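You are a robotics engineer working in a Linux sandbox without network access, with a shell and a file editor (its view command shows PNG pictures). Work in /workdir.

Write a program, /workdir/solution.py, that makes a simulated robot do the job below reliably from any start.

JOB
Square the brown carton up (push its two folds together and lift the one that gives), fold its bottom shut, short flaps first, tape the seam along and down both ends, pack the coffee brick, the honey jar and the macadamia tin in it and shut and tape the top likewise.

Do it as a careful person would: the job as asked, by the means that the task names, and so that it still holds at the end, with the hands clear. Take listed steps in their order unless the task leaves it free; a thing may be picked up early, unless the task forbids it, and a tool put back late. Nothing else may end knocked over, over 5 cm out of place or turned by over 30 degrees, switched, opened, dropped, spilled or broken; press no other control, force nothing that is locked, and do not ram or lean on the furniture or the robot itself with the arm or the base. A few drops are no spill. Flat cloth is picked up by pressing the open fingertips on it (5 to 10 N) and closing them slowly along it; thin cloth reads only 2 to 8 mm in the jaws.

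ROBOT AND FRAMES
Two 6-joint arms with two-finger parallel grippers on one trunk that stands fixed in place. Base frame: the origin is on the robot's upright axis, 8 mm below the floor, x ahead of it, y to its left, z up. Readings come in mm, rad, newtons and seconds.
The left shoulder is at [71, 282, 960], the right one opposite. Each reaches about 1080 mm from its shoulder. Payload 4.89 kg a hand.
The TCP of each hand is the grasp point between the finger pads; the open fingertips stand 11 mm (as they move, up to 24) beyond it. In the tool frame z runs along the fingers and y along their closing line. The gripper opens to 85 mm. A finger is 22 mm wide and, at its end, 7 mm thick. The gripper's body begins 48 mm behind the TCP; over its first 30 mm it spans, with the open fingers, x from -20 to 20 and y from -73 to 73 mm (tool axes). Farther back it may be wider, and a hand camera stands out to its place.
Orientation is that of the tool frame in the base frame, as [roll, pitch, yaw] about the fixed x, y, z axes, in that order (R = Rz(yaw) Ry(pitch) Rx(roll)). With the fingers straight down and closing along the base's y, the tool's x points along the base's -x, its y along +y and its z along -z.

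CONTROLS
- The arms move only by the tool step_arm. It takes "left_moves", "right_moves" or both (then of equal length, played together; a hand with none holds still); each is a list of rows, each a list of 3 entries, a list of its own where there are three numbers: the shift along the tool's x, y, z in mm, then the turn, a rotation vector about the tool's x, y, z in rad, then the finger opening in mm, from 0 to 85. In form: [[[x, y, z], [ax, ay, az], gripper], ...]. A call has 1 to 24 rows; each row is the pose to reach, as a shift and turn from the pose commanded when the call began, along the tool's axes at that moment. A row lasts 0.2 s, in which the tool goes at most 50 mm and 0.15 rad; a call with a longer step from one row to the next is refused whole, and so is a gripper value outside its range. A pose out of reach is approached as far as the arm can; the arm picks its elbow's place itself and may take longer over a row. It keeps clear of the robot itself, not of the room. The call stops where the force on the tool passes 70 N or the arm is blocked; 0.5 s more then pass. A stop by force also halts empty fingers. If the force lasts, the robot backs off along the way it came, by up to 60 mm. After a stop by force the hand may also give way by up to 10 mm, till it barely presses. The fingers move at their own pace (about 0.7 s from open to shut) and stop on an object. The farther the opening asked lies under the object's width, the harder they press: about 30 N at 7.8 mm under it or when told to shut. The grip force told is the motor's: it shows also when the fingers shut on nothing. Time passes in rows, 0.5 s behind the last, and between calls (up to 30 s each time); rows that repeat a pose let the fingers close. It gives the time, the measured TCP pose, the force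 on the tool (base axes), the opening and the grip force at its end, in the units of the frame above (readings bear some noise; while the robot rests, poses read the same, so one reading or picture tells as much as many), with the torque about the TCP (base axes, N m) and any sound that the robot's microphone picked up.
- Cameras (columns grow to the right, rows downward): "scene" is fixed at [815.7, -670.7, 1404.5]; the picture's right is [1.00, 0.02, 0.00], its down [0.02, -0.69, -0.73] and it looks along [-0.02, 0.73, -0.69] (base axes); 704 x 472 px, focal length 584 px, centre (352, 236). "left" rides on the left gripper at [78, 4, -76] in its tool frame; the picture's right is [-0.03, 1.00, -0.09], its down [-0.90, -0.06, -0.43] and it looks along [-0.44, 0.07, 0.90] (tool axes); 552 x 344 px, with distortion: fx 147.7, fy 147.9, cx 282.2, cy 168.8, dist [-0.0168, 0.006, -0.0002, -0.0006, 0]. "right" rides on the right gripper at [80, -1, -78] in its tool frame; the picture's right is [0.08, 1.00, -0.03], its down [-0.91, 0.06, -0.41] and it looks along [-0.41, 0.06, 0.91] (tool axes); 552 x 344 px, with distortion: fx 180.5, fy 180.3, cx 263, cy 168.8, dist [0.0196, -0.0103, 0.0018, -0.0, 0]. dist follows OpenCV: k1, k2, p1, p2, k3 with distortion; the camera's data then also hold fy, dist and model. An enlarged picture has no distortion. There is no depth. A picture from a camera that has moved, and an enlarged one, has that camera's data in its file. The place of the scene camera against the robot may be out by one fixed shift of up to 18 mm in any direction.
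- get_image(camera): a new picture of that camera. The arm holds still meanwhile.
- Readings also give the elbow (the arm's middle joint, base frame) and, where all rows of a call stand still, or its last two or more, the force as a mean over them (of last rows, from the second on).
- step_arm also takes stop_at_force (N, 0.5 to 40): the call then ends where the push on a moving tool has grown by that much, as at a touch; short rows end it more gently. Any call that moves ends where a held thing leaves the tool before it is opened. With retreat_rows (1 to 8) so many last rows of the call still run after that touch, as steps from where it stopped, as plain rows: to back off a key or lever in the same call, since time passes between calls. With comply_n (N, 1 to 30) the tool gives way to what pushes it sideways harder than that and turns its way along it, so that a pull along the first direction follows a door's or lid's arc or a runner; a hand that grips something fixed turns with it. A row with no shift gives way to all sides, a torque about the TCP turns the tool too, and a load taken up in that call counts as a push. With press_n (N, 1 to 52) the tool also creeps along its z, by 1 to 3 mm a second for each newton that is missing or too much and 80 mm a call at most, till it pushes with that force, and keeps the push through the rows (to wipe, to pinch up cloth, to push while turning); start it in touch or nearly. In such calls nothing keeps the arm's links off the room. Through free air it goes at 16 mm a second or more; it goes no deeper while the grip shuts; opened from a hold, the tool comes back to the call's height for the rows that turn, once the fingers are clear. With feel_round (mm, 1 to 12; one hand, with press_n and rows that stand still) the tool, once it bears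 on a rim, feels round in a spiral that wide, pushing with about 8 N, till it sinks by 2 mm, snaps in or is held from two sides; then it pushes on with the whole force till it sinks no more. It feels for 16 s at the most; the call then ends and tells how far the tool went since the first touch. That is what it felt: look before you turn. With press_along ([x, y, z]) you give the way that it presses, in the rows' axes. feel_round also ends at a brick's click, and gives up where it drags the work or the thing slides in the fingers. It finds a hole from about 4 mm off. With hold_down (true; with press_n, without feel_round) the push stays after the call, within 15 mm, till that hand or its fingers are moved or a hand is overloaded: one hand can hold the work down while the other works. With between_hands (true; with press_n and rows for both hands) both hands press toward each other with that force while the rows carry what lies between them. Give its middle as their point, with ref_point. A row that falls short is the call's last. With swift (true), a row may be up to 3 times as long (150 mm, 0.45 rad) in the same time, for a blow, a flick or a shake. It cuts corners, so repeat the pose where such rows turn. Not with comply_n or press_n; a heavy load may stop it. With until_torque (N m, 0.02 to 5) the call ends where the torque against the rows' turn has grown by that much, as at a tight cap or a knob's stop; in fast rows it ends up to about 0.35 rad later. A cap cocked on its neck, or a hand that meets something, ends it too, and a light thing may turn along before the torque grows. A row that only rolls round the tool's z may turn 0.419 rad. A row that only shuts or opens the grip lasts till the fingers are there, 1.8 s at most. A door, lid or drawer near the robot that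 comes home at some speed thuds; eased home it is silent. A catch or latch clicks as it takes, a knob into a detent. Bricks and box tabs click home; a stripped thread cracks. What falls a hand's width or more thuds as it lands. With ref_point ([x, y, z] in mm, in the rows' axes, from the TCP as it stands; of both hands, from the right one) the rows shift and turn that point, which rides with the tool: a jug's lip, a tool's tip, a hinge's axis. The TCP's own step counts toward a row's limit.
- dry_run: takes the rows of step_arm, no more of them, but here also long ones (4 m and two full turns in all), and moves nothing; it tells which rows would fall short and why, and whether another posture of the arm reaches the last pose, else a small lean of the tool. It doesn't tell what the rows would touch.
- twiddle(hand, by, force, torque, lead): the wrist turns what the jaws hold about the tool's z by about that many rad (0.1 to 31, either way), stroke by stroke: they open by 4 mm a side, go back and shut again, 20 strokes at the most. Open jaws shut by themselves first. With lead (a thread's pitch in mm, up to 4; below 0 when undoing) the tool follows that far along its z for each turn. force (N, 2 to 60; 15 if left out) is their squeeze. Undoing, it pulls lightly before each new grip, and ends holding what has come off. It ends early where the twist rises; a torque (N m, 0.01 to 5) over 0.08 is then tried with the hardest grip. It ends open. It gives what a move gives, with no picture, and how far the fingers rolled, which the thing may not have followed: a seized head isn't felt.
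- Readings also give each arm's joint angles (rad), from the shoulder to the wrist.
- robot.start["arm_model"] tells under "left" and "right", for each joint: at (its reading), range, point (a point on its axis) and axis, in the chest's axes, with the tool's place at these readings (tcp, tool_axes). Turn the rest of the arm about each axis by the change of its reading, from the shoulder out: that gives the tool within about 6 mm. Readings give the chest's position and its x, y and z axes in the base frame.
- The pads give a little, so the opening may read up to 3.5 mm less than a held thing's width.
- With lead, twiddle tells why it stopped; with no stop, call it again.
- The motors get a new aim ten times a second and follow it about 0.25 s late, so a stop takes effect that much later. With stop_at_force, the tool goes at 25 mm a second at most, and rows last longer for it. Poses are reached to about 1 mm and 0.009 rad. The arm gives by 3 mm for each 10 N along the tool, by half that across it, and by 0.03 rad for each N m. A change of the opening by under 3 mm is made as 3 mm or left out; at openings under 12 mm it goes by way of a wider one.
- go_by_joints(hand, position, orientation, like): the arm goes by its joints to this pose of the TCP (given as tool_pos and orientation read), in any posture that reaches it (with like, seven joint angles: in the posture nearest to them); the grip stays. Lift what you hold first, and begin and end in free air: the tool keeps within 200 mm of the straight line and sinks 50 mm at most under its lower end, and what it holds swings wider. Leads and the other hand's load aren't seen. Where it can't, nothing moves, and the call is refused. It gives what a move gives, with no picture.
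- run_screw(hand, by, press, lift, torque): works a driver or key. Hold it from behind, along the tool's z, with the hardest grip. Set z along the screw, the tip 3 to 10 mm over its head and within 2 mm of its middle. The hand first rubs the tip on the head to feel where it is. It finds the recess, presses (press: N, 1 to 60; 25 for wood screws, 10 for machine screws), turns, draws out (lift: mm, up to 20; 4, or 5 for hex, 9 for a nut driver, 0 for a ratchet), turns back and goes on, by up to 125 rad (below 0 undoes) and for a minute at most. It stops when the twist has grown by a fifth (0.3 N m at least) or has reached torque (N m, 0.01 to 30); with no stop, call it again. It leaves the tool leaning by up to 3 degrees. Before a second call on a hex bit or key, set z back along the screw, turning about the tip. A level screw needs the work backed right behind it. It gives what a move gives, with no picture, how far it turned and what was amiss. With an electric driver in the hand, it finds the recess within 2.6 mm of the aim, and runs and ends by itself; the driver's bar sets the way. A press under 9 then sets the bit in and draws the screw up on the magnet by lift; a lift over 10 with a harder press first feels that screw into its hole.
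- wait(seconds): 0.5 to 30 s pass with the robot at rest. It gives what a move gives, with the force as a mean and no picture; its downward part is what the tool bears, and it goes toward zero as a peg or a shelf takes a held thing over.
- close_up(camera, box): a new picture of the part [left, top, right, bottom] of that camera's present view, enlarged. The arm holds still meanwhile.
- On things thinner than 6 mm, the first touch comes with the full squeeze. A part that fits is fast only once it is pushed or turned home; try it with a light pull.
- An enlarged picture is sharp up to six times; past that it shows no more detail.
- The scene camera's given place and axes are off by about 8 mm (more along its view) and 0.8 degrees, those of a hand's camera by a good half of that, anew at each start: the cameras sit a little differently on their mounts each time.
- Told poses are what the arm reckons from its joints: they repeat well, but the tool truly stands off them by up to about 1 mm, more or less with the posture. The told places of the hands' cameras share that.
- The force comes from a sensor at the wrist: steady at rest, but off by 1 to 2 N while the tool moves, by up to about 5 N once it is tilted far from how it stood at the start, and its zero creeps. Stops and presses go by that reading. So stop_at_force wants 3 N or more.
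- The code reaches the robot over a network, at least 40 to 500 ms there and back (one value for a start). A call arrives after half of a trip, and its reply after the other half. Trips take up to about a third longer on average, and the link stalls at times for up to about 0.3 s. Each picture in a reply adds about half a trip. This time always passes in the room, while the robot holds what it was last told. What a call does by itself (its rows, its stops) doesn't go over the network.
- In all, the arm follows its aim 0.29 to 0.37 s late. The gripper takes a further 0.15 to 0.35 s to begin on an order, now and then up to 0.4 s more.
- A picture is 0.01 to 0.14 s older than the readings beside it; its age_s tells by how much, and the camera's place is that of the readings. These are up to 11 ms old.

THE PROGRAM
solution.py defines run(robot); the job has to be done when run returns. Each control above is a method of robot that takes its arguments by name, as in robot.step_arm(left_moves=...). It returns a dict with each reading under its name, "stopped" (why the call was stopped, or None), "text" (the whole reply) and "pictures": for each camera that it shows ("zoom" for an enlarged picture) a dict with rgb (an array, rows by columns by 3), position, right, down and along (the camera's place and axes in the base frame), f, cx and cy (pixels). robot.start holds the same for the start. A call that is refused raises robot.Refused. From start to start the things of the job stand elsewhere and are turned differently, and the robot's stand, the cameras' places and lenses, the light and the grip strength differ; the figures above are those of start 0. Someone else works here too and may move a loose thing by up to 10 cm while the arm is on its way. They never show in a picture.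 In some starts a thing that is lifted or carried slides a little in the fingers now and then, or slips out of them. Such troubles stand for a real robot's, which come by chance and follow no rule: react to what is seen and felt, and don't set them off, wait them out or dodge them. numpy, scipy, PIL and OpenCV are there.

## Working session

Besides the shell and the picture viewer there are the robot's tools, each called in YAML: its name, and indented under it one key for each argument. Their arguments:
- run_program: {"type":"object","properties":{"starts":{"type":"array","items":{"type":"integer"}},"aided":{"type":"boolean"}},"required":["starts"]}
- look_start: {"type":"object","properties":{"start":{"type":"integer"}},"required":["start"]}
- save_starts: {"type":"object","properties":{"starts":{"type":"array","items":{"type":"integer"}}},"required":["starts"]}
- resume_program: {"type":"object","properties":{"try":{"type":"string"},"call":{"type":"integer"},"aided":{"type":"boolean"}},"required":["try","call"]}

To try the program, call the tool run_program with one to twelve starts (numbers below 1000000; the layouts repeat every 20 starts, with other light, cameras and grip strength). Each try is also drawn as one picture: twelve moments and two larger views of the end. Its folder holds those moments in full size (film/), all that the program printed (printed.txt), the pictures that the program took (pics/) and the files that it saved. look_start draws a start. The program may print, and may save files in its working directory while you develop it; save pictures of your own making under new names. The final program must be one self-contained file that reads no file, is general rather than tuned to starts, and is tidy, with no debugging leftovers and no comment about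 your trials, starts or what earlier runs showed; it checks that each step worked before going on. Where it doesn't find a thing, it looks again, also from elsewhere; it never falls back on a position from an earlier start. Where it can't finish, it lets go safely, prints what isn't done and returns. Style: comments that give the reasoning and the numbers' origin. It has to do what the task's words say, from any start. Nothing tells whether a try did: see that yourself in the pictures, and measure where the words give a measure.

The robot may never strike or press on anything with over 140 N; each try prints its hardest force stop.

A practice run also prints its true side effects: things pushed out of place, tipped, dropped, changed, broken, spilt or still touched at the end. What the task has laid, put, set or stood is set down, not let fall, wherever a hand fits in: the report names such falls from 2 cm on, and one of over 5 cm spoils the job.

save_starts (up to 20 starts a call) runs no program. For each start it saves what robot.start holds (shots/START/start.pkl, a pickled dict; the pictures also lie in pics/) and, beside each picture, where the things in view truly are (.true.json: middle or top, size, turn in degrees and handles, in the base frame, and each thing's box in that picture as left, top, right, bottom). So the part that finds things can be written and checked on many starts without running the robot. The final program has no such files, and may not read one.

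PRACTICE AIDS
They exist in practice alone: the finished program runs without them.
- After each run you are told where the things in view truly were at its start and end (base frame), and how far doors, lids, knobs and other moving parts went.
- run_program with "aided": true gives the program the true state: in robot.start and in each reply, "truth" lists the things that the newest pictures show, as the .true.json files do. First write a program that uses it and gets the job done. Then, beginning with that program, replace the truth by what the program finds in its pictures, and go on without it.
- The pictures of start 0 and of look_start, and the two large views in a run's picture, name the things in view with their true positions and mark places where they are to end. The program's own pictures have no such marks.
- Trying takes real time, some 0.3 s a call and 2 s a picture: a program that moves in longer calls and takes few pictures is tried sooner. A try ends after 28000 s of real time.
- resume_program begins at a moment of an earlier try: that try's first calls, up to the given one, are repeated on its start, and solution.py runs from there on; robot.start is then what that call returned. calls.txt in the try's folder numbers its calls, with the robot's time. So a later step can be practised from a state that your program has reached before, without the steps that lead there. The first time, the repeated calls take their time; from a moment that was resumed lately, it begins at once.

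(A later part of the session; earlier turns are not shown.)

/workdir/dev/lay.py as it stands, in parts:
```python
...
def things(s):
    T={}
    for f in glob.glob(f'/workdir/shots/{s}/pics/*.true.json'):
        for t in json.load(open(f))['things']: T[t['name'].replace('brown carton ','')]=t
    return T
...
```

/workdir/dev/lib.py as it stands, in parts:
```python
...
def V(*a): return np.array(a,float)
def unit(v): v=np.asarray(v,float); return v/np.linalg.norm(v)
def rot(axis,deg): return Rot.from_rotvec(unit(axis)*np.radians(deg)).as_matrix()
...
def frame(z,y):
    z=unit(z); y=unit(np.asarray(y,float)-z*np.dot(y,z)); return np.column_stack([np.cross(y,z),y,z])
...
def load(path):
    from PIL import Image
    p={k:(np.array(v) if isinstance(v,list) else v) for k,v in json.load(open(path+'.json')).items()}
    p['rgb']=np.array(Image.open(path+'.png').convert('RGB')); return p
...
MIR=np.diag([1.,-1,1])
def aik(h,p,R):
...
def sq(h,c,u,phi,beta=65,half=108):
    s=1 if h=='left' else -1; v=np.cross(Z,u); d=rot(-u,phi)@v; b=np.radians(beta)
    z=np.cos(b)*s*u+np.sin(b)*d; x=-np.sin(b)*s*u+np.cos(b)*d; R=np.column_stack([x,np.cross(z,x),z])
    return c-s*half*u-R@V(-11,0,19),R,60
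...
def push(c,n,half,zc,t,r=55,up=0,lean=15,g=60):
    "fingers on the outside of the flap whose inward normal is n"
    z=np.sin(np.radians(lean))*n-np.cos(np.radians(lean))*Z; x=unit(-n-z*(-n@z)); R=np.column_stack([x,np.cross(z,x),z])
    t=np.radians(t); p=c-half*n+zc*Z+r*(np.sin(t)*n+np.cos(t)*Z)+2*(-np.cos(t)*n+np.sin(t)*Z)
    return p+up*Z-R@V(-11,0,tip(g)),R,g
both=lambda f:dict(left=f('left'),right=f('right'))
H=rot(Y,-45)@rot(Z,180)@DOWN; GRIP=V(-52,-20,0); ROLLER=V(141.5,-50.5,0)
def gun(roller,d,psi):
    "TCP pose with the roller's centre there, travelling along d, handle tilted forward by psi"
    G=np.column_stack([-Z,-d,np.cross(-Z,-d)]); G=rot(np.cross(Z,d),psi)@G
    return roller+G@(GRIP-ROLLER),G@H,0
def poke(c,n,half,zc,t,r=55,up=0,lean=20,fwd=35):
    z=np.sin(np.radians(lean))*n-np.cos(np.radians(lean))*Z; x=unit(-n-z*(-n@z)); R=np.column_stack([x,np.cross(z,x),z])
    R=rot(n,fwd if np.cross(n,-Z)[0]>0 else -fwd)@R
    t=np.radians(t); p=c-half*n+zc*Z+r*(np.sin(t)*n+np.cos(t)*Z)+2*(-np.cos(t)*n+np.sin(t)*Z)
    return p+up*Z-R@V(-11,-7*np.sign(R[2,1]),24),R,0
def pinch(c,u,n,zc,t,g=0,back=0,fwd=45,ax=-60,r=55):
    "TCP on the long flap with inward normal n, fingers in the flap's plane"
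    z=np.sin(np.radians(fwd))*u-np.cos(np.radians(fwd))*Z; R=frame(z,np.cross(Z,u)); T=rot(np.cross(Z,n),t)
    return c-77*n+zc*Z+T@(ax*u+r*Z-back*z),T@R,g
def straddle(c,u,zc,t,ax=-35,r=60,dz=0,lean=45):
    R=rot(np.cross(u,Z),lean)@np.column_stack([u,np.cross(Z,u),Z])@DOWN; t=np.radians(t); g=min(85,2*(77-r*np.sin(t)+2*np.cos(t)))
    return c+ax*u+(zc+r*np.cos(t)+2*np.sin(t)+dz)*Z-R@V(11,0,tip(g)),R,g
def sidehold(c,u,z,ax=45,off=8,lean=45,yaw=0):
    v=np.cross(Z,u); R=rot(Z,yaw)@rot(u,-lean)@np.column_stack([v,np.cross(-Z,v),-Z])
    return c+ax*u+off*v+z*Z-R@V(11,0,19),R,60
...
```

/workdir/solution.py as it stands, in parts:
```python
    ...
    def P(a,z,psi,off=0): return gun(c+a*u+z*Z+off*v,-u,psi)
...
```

View /workdir/view/a.png

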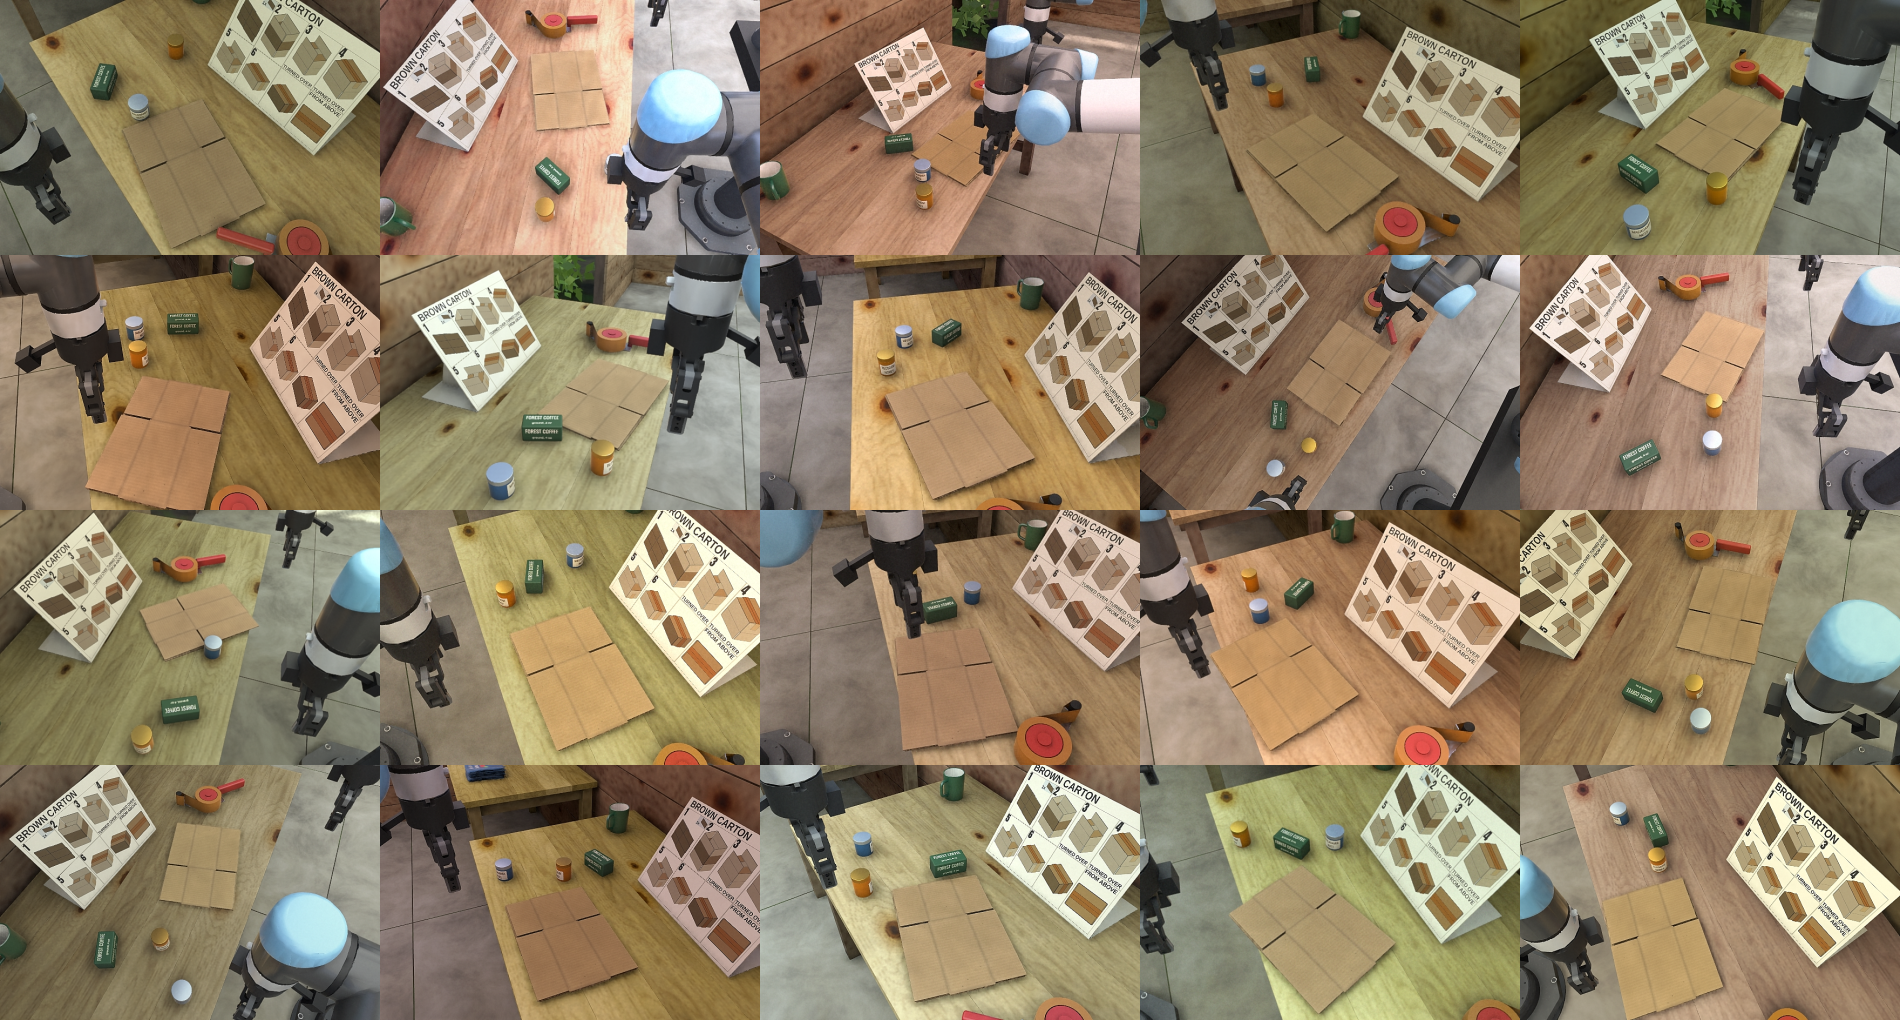

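```bash
cd /workdir && cat > dev/geo.py <<'E'
import sys; sys.path.insert(0,'/workdir/dev')
from lib import *
def caps(h,p,R):
    m=MIR if h=='left' else np.eye(3); cam=p+R@V(80,0,-80)
    q,s=aik(h,p,R); q=np.radians(q); p=m@p; z=m@R[:,2]; S=V(60,-420,960)
    r=V(np.cos(q[0]),np.sin(q[0]),0); l=np.cross(Z,r); a=unit(np.cross(z,l)); W=p-242*z; W1=W-100*a
    E=S+425*(np.sin(q[1])*r+np.cos(q[1])*Z)
    C=[('upper',S+138*l,E+138*l,60),('elbow',E-50*l,E+190*l,60),('fore',E+7*l,W1-127*l,45),('w1',W1-160*l,W1,42),('w2',W1-25*a,W,42),('w3',W-25*z,p-110*z,42),('grip',p-110*z,p-55*z,45)]
    return [(n,m@a,m@b,r) for n,a,b,r in C]+[('cam',cam,cam-25*R[:,2],26)]
def seg(a,b,n=12): return a+np.linspace(0,1,n)[:,None]*(b-a)
def gap(A,B):
    return min((np.linalg.norm(seg(a,b)[:,None]-seg(c,d)[None],axis=2).min()-r-s,n+'-'+m) for n,a,b,r in A for m,c,d,s in B)
def table(A,zt,edge=630):
    return min([(P[2]-r-zt,n) for n,a,b,r in A for P in seg(a,b) if P[0]>edge-r]+[(999,'')])
def guncaps(p,R):
    G=R@H.T; f=lambda x,y:p+G@(V(x,y,0)-GRIP)
    return [('handle',f(-140,-20),f(-20,-20),20),('roll',f(36,7),f(36,7),58),('nose',f(60,-20),f(130,-45),28)]
def chk(name,zt,**P):
    o=f'{name:10s}'; C={}
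    for h,(p,R,*_) in P.items():
        q,s=aik(h,p,R); C[h]=caps(h,p,R)+(guncaps(p,R) if h=='right' and name.startswith('g') else []); t=table(C[h],zt)
        o+=f" {h[0].upper()} s{s:.2f}{'!' if s>.985 else ' '} q5={q[4]:3.0f} q6={q[5]:4.0f} tb{t[0]:4.0f}{t[1]:5s}"
    if len(C)==2: g=gap(*C.values()); o+=f' gap {g[0]:.0f} {g[1]}'
    print(o)
E
cat > dev/t2.py <<'E'
from geo import *
from lay import things
if len(sys.argv)<2:
  for s in range(20):
    for k in(s,s+20):
        T=things(k)
        if 'red tape gun' in T: print(s,T['red tape gun']['centre'][:2],T['red tape gun']['yaw'],end='; '); break
  print()
def poke2(c,u,n,half,zc,t,side,fwd=35,lean=20):
    p,R,g=poke(c,n,half,zc,t,58,lean=lean,fwd=0); k=p+R@V(-11,0,24); T=rot(np.cross(Z,side),fwd); return k+T@(p-k),T@R,g
for cx,cy,a in((790,-150,-45),(780,-150,-60),(770,-220,-60)):
    zt=740; c=V(cx,cy,zt); u=rot(Z,a)@X; v=np.cross(Z,u); print('==',cx,cy,a)
    chk('sq-45',zt,**both(lambda h:sq(h,c+127*Z,u,30,65))); chk('sq120',zt,**both(lambda h:sq(h,c+60*Z,u,120,45)))
    chk('push',zt,left=push(c,u,107,174,0),right=push(c,-u,107,174,0))
    chk('pinch',zt,left=pinch(c,u,-v,178,0),right=(c-30*v+187*Z,frame(-Z,u)))
    chk('poke',zt,left=poke2(c,u,v,77,178,25,-u),right=poke2(c,u,-v,77,178,25,u))
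    for zc in(178,104):
        chk('gstart',zt,left=straddle(c,u,zc,90),right=gun(c+121*u+(zc-48)*Z,-u,-48))
        chk('gend',zt,left=sidehold(c,u,zc,20,50,yaw=15-a),right=gun(c-130*u+(zc-50)*Z,-u,75))
    chk('gtop',zt,left=straddle(c,u,178,90),right=gun(c+20*u+192*Z,-u,0))
    chk('gtop',zt,right=gun(c+125*u+198*Z,-u,-15)); chk('gcorner',zt,right=gun(c-125*u+198*Z,-u,60))
E
cd dev && python3 t2.py
```

```text
2 [837.0, -361.0] -30.0; 4 [878.0, -396.0] -33.0; 5 [859.0, -468.0] -8.0; 6 [725.0, -637.0] -4.0; 8 [745.0, -559.0] -46.0; 9 [893.0, -651.0] 17.0; 10 [874.0, -502.0] 30.0; 12 [841.0, -594.0] 54.0; 16 [768.0, -560.0] -40.0; 
== 790 -150 -45
sq-45      L s0.75  q5=139 q6= -41 tb 113grip  R s0.78  q5= 27 q6=-158 tb 113grip  gap 184 w3-elbow
sq120      L s0.68  q5= 49 q6=  -4 tb  39cam   R s1.15! q5= 76 q6=-130 tb  39cam   gap 230 grip-elbow
push       L s0.82  q5= 85 q6= -19 tb 253grip  R s1.00! q5= 79 q6=-136 tb 253grip  gap 185 w2-elbow
pinch      L s0.78  q5= 72 q6= -19 tb 207cam   R s0.82  q5= 90 q6= 144 tb 197grip  gap 32 grip-cam
poke       L s0.87  q5=106 q6=  84 tb 244grip  R s1.14! q5= 76 q6= 133 tb 244grip  gap -1 w2-elbow
gstart     L s0.78  q5= 76 q6= -14 tb 178cam   R s1.01! q5= 30 q6= -51 tb 100roll  gap 169 grip-nose
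gend       L s0.90  q5= 54 q6= -48 tb 173cam   R s0.63  q5=135 q6= -69 tb 108nose  gap 34 w2-roll
gstart     L s0.77  q5= 76 q6= -14 tb 104cam   R s0.99! q5= 30 q6= -51 tb  26roll  gap 169 grip-nose
gend       L s0.89  q5= 54 q6= -48 tb  99cam   R s0.65  q5=135 q6= -69 tb  34nose  gap 34 w2-roll
gtop       L s0.78  q5= 76 q6= -14 tb 178cam   R s0.76  q5= 59 q6= -37 tb 176nose  gap 42 grip-nose
gtop       R s0.90  q5= 46 q6= -43 tb 180nose 
gcorner    R s0.61  q5=124 q6= -53 tb 181nose 
== 780 -150 -60
sq-45      L s0.70  q5=123 q6= -57 tb 113grip  R s0.69  q5= 32 q6=-131 tb 113grip  gap 208 grip-grip
sq120      L s0.72  q5= 40 q6= -28 tb  39cam   R s1.07! q5= 68 q6=-122 tb  39cam   gap 246 grip-grip
push       L s0.83  q5= 81 q6= -36 tb 253grip  R s0.93  q5= 77 q6=-123 tb 253grip  gap 188 grip-grip
pinch      L s0.82  q5= 61 q6= -34 tb 207cam   R s0.81  q5= 90 q6= 160 tb 197grip  gap 32 grip-cam
poke       L s0.81  q5= 95 q6=  70 tb 244grip  R s1.10! q5= 70 q6= 143 tb 244grip  gap 46 w1-elbow
gstart     L s0.78  q5= 64 q6= -29 tb 178cam   R s0.85  q5= 28 q6= -30 tb 100roll  gap 169 grip-nose
gend       L s0.90  q5= 54 q6= -46 tb 173cam   R s0.78  q5=151 q6= -59 tb 108nose  gap 3 w2-roll
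gstart     L s0.77  q5= 64 q6= -29 tb 104cam   R s0.84  q5= 28 q6= -30 tb  26roll  gap 169 grip-nose
gend       L s0.89  q5= 54 q6= -46 tb  99cam   R s0.79  q5=151 q6= -59 tb  34nose  gap 3 w2-roll
gtop       L s0.78  q5= 64 q6= -29 tb 178cam   R s0.72  q5= 70 q6= -22 tb 176nose  gap 42 grip-nose
gtop       R s0.80  q5= 52 q6= -27 tb 180nose 
gcorner    R s0.73  q5=141 q6= -40 tb 181nose 
== 770 -220 -60
sq-45      L s0.76  q5=127 q6= -54 tb 113grip  R s0.67  q5= 29 q6=-142 tb 113grip  gap 208 grip-grip
sq120      L s0.76  q5= 42 q6= -19 tb  39cam   R s1.06! q5= 71 q6=-125 tb  39cam   gap 240 grip-elbow
push       L s0.87  q5= 82 q6= -31 tb 253grip  R s0.91  q5= 78 q6=-128 tb 253grip  gap 188 grip-grip
pinch      L s0.85  q5= 64 q6= -30 tb 207cam   R s0.77  q5= 90 q6= 154 tb 197grip  gap 32 grip-cam
poke       L s0.87  q5= 98 q6=  73 tb 244grip  R s1.08! q5= 72 q6= 139 tb 244grip  gap 4 w2-elbow
gstart     L s0.82  q5= 67 q6= -25 tb 178cam   R s0.87  q5= 28 q6= -40 tb 100roll  gap 169 grip-nose
gend       L s0.94  q5= 57 q6= -41 tb 173cam   R s0.70  q5=148 q6= -62 tb 108nose  gap 1 w2-roll
gstart     L s0.82  q5= 67 q6= -25 tb 104cam   R s0.85  q5= 28 q6= -40 tb  26roll  gap 169 grip-nose
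gend       L s0.93  q5= 57 q6= -41 tb  99cam   R s0.71  q5=148 q6= -62 tb  34nose  gap 1 w2-roll
gtop       L s0.82  q5= 67 q6= -25 tb 178cam   R s0.70  q5= 65 q6= -27 tb 176nose  gap 42 grip-nose
gtop       R s0.80  q5= 49 q6= -34 tb 180nose 
gcorner    R s0.66  q5=138 q6= -43 tb 181nose 
```

```bash
cd /workdir
cat > dev/t2.py <<'E'
from geo import *
def tool(cam,lean=0): return rot(Z,cam+180)@DOWN@rot(Y,-lean)
def at(p,R,g,x): return V(*p)-R@V(x,0,tip(g)),R,g
def turn(P,T,o=V(0,0,0)): return o+T@(P[0]-o),T@P[1],P[2]
def sqz(s,phi,h): P=turn(at((s*106,0,0),tool(90-90*s,22),60,-11),rot(X,90-phi)); return P[0]+h*Z,P[1],60
G=lambda a,h,psi:gun(V(a,0,h),-X,psi)
def pin(t,zc): return turn((V(-60,77,zc+55),tool(180,45),0),rot(X,t),V(0,77,zc))
P={'sq15':(sqz(-1,15,77),sqz(1,15,77)),'sq105':(sqz(-1,105,165),sqz(1,105,165)),'sq105lo':(sqz(-1,105,52),sqz(1,105,52)),
'A0':(at((-120,0,234),tool(180,40),85,-11),(V(75,-25,290),tool(-90),85)),'A1':(at((-67,0,176),tool(180,40),85,11),(V(0,-25,187),tool(-90),85)),
'B0':(pin(0,208),(V(0,-25,187),tool(-90),85)),'B1':(pin(55,178),(V(0,-25,187),tool(-90),85)),'B1lo':(pin(55,104),(V(0,-25,113),tool(-90),85)),
'C0':(pin(55,178),at((5,-85,236),tool(-90,25),60,-11)),'C1':(pin(55,178),at((5,-40,180),tool(-90,25),60,11)),
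'D0':(at((-70,35,235),tool(180,45),36,11),at((5,-40,180),tool(-90,25),60,11)),
'gs':(at((-70,0,180),tool(180,45),36,11),G(130,128,-48)),'gslo':(at((-70,0,106),tool(180,45),36,11),G(130,54,-48)),'gs2':(None,G(130,200,-15)),'gmid':(at((-70,0,180),tool(180,45),36,11),G(10,192,0)),
'gcorner':(None,G(-125,200,60)),'ge':(at((-20,0,180),tool(-135,20),70,11),G(-130,170,75)),'gelo':(at((-20,0,106),tool(-135,20),70,11),G(-130,54,75)),'gcut':(None,G(-150,128,30))}
if len(sys.argv)>1:
    cx,cy,a=map(float,sys.argv[1:]); T=rot(Z,a); c=V(cx,cy,740)
    for k,ps in P.items(): chk(k,740,**{h:(c+T@p[0],T@p[1]) for h,p in zip(('left','right'),ps) if p})
else:
  for cx in(770,790):
   for cy in(-70,-150,-230):
    for a in(-65,-75,-85):
        T=rot(Z,a); c=V(cx,cy,740); o=[];g=[];q5=[]
        for k,ps in P.items():
            W={h:(c+T@p[0],T@p[1]) for h,p in zip(('left','right'),ps) if p}
            o+=[(round(float(aik(h,*p)[1]),2),h[0]+k) for h,p in W.items()]; q5+=[(int(90-abs(aik(h,*p)[0][4]-90)),h[0]+k) for h,p in W.items()]
            if len(W)==2: x=gap(caps('left',*W['left']),caps('right',*W['right'])+(guncaps(*W['right']) if k[0]=='g' else [])); g.append((int(x[0]),k,x[1]))
        print(cx,cy,a,sorted(o)[::-1][:3],sorted(g)[:2],min(q5))
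  M=[]
  for s in range(40):
    st=pickle.load(open(f'/workdir/shots/{s}/start.pkl','rb'))
    for h in('left','right'):
        R=Rot.from_euler('xyz',st[h+'_orientation']).as_matrix(); p=st['pictures'][h]; M.append([*R.T@(V(*p['position'])-st[h+'_tool_pos']),*(R.T@p['along']*100),p['f'],*p['rgb'].shape[:2]])
  print(np.min(M,0),np.max(M,0))
E
cd dev; python3 t2.py | tr -d "'"
```

```text
770 -70 -65 [(0.98, rsq105), (0.95, rsq105lo), (0.9, rgelo)] [(12, B1, grip-grip), (12, B1lo, grip-grip)] (20, rge)
770 -70 -75 [(0.97, rgelo), (0.96, rge), (0.94, rsq105)] [(12, B1, grip-grip), (12, B1lo, grip-grip)] (13, rge)
770 -70 -85 [(1.03, rgelo), (1.03, rge), (1.0, rgcorner)] [(12, B1, grip-grip), (12, B1lo, grip-grip)] (10, rge)
770 -150 -65 [(0.97, rsq105), (0.94, rsq105lo), (0.9, lge)] [(12, B1, grip-grip), (12, B1lo, grip-grip)] (23, rge)
770 -150 -75 [(0.92, rsq105), (0.9, rgelo), (0.9, lge)] [(12, B1, grip-grip), (12, B1lo, grip-grip)] (16, rge)
770 -150 -85 [(0.96, rgelo), (0.95, rge), (0.93, rgcorner)] [(12, B1, grip-grip), (12, B1lo, grip-grip)] (11, rge)
770 -230 -65 [(0.96, rsq105), (0.96, lge), (0.95, lgelo)] [(-25, gelo, elbow-elbow), (12, B1, grip-grip)] (23, rsq15)
770 -230 -75 [(0.96, lge), (0.94, lgelo), (0.92, rsq105)] [(-31, gelo, elbow-elbow), (2, ge, elbow-elbow)] (19, rge)
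770 -230 -85 [(0.96, lge), (0.96, lB0), (0.95, lsq105)] [(-23, gelo, elbow-elbow), (-17, ge, elbow-elbow)] (13, rge)
790 -70 -65 [(1.0, rsq105), (0.98, rsq105lo), (0.92, rgelo)] [(12, B1, grip-grip), (12, B1lo, grip-grip)] (21, rge)
790 -70 -75 [(0.99, rgelo), (0.98, rge), (0.96, rsq105)] [(12, B1, grip-grip), (12, B1lo, grip-grip)] (14, rge)
790 -70 -85 [(1.04, rgelo), (1.04, rge), (1.02, rgcorner)] [(12, B1, grip-grip), (12, B1lo, grip-grip)] (10, rge)
790 -150 -65 [(0.99, rsq105), (0.96, rsq105lo), (0.92, lge)] [(12, B1, grip-grip), (12, B1lo, grip-grip)] (24, rge)
790 -150 -75 [(0.95, rsq105), (0.92, rsq105lo), (0.92, rgelo)] [(12, B1, grip-grip), (12, B1lo, grip-grip)] (16, rge)
790 -150 -85 [(0.98, rgelo), (0.97, rge), (0.94, rgcorner)] [(12, B1, grip-grip), (12, B1lo, grip-grip)] (11, rge)
790 -230 -65 [(0.98, rsq105), (0.98, lge), (0.97, lgelo)] [(-21, gelo, elbow-elbow), (5, ge, elbow-w3)] (24, rsq15)
790 -230 -75 [(0.98, lge), (0.96, lgelo), (0.94, rsq105)] [(-34, gelo, elbow-elbow), (4, ge, elbow-elbow)] (20, rge)
790 -230 -85 [(0.99, lB0), (0.98, lge), (0.97, lsq105)] [(-27, gelo, elbow-elbow), (-21, ge, elbow-elbow)] (13, rge)
[ 75.1  -6.3 -83.6 -50.8  -6.9  86.1 140.2 344.  552. ] [ 86.    8.5 -72.7 -35.2   6.9  93.6 263.4 344.  552. ]
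```

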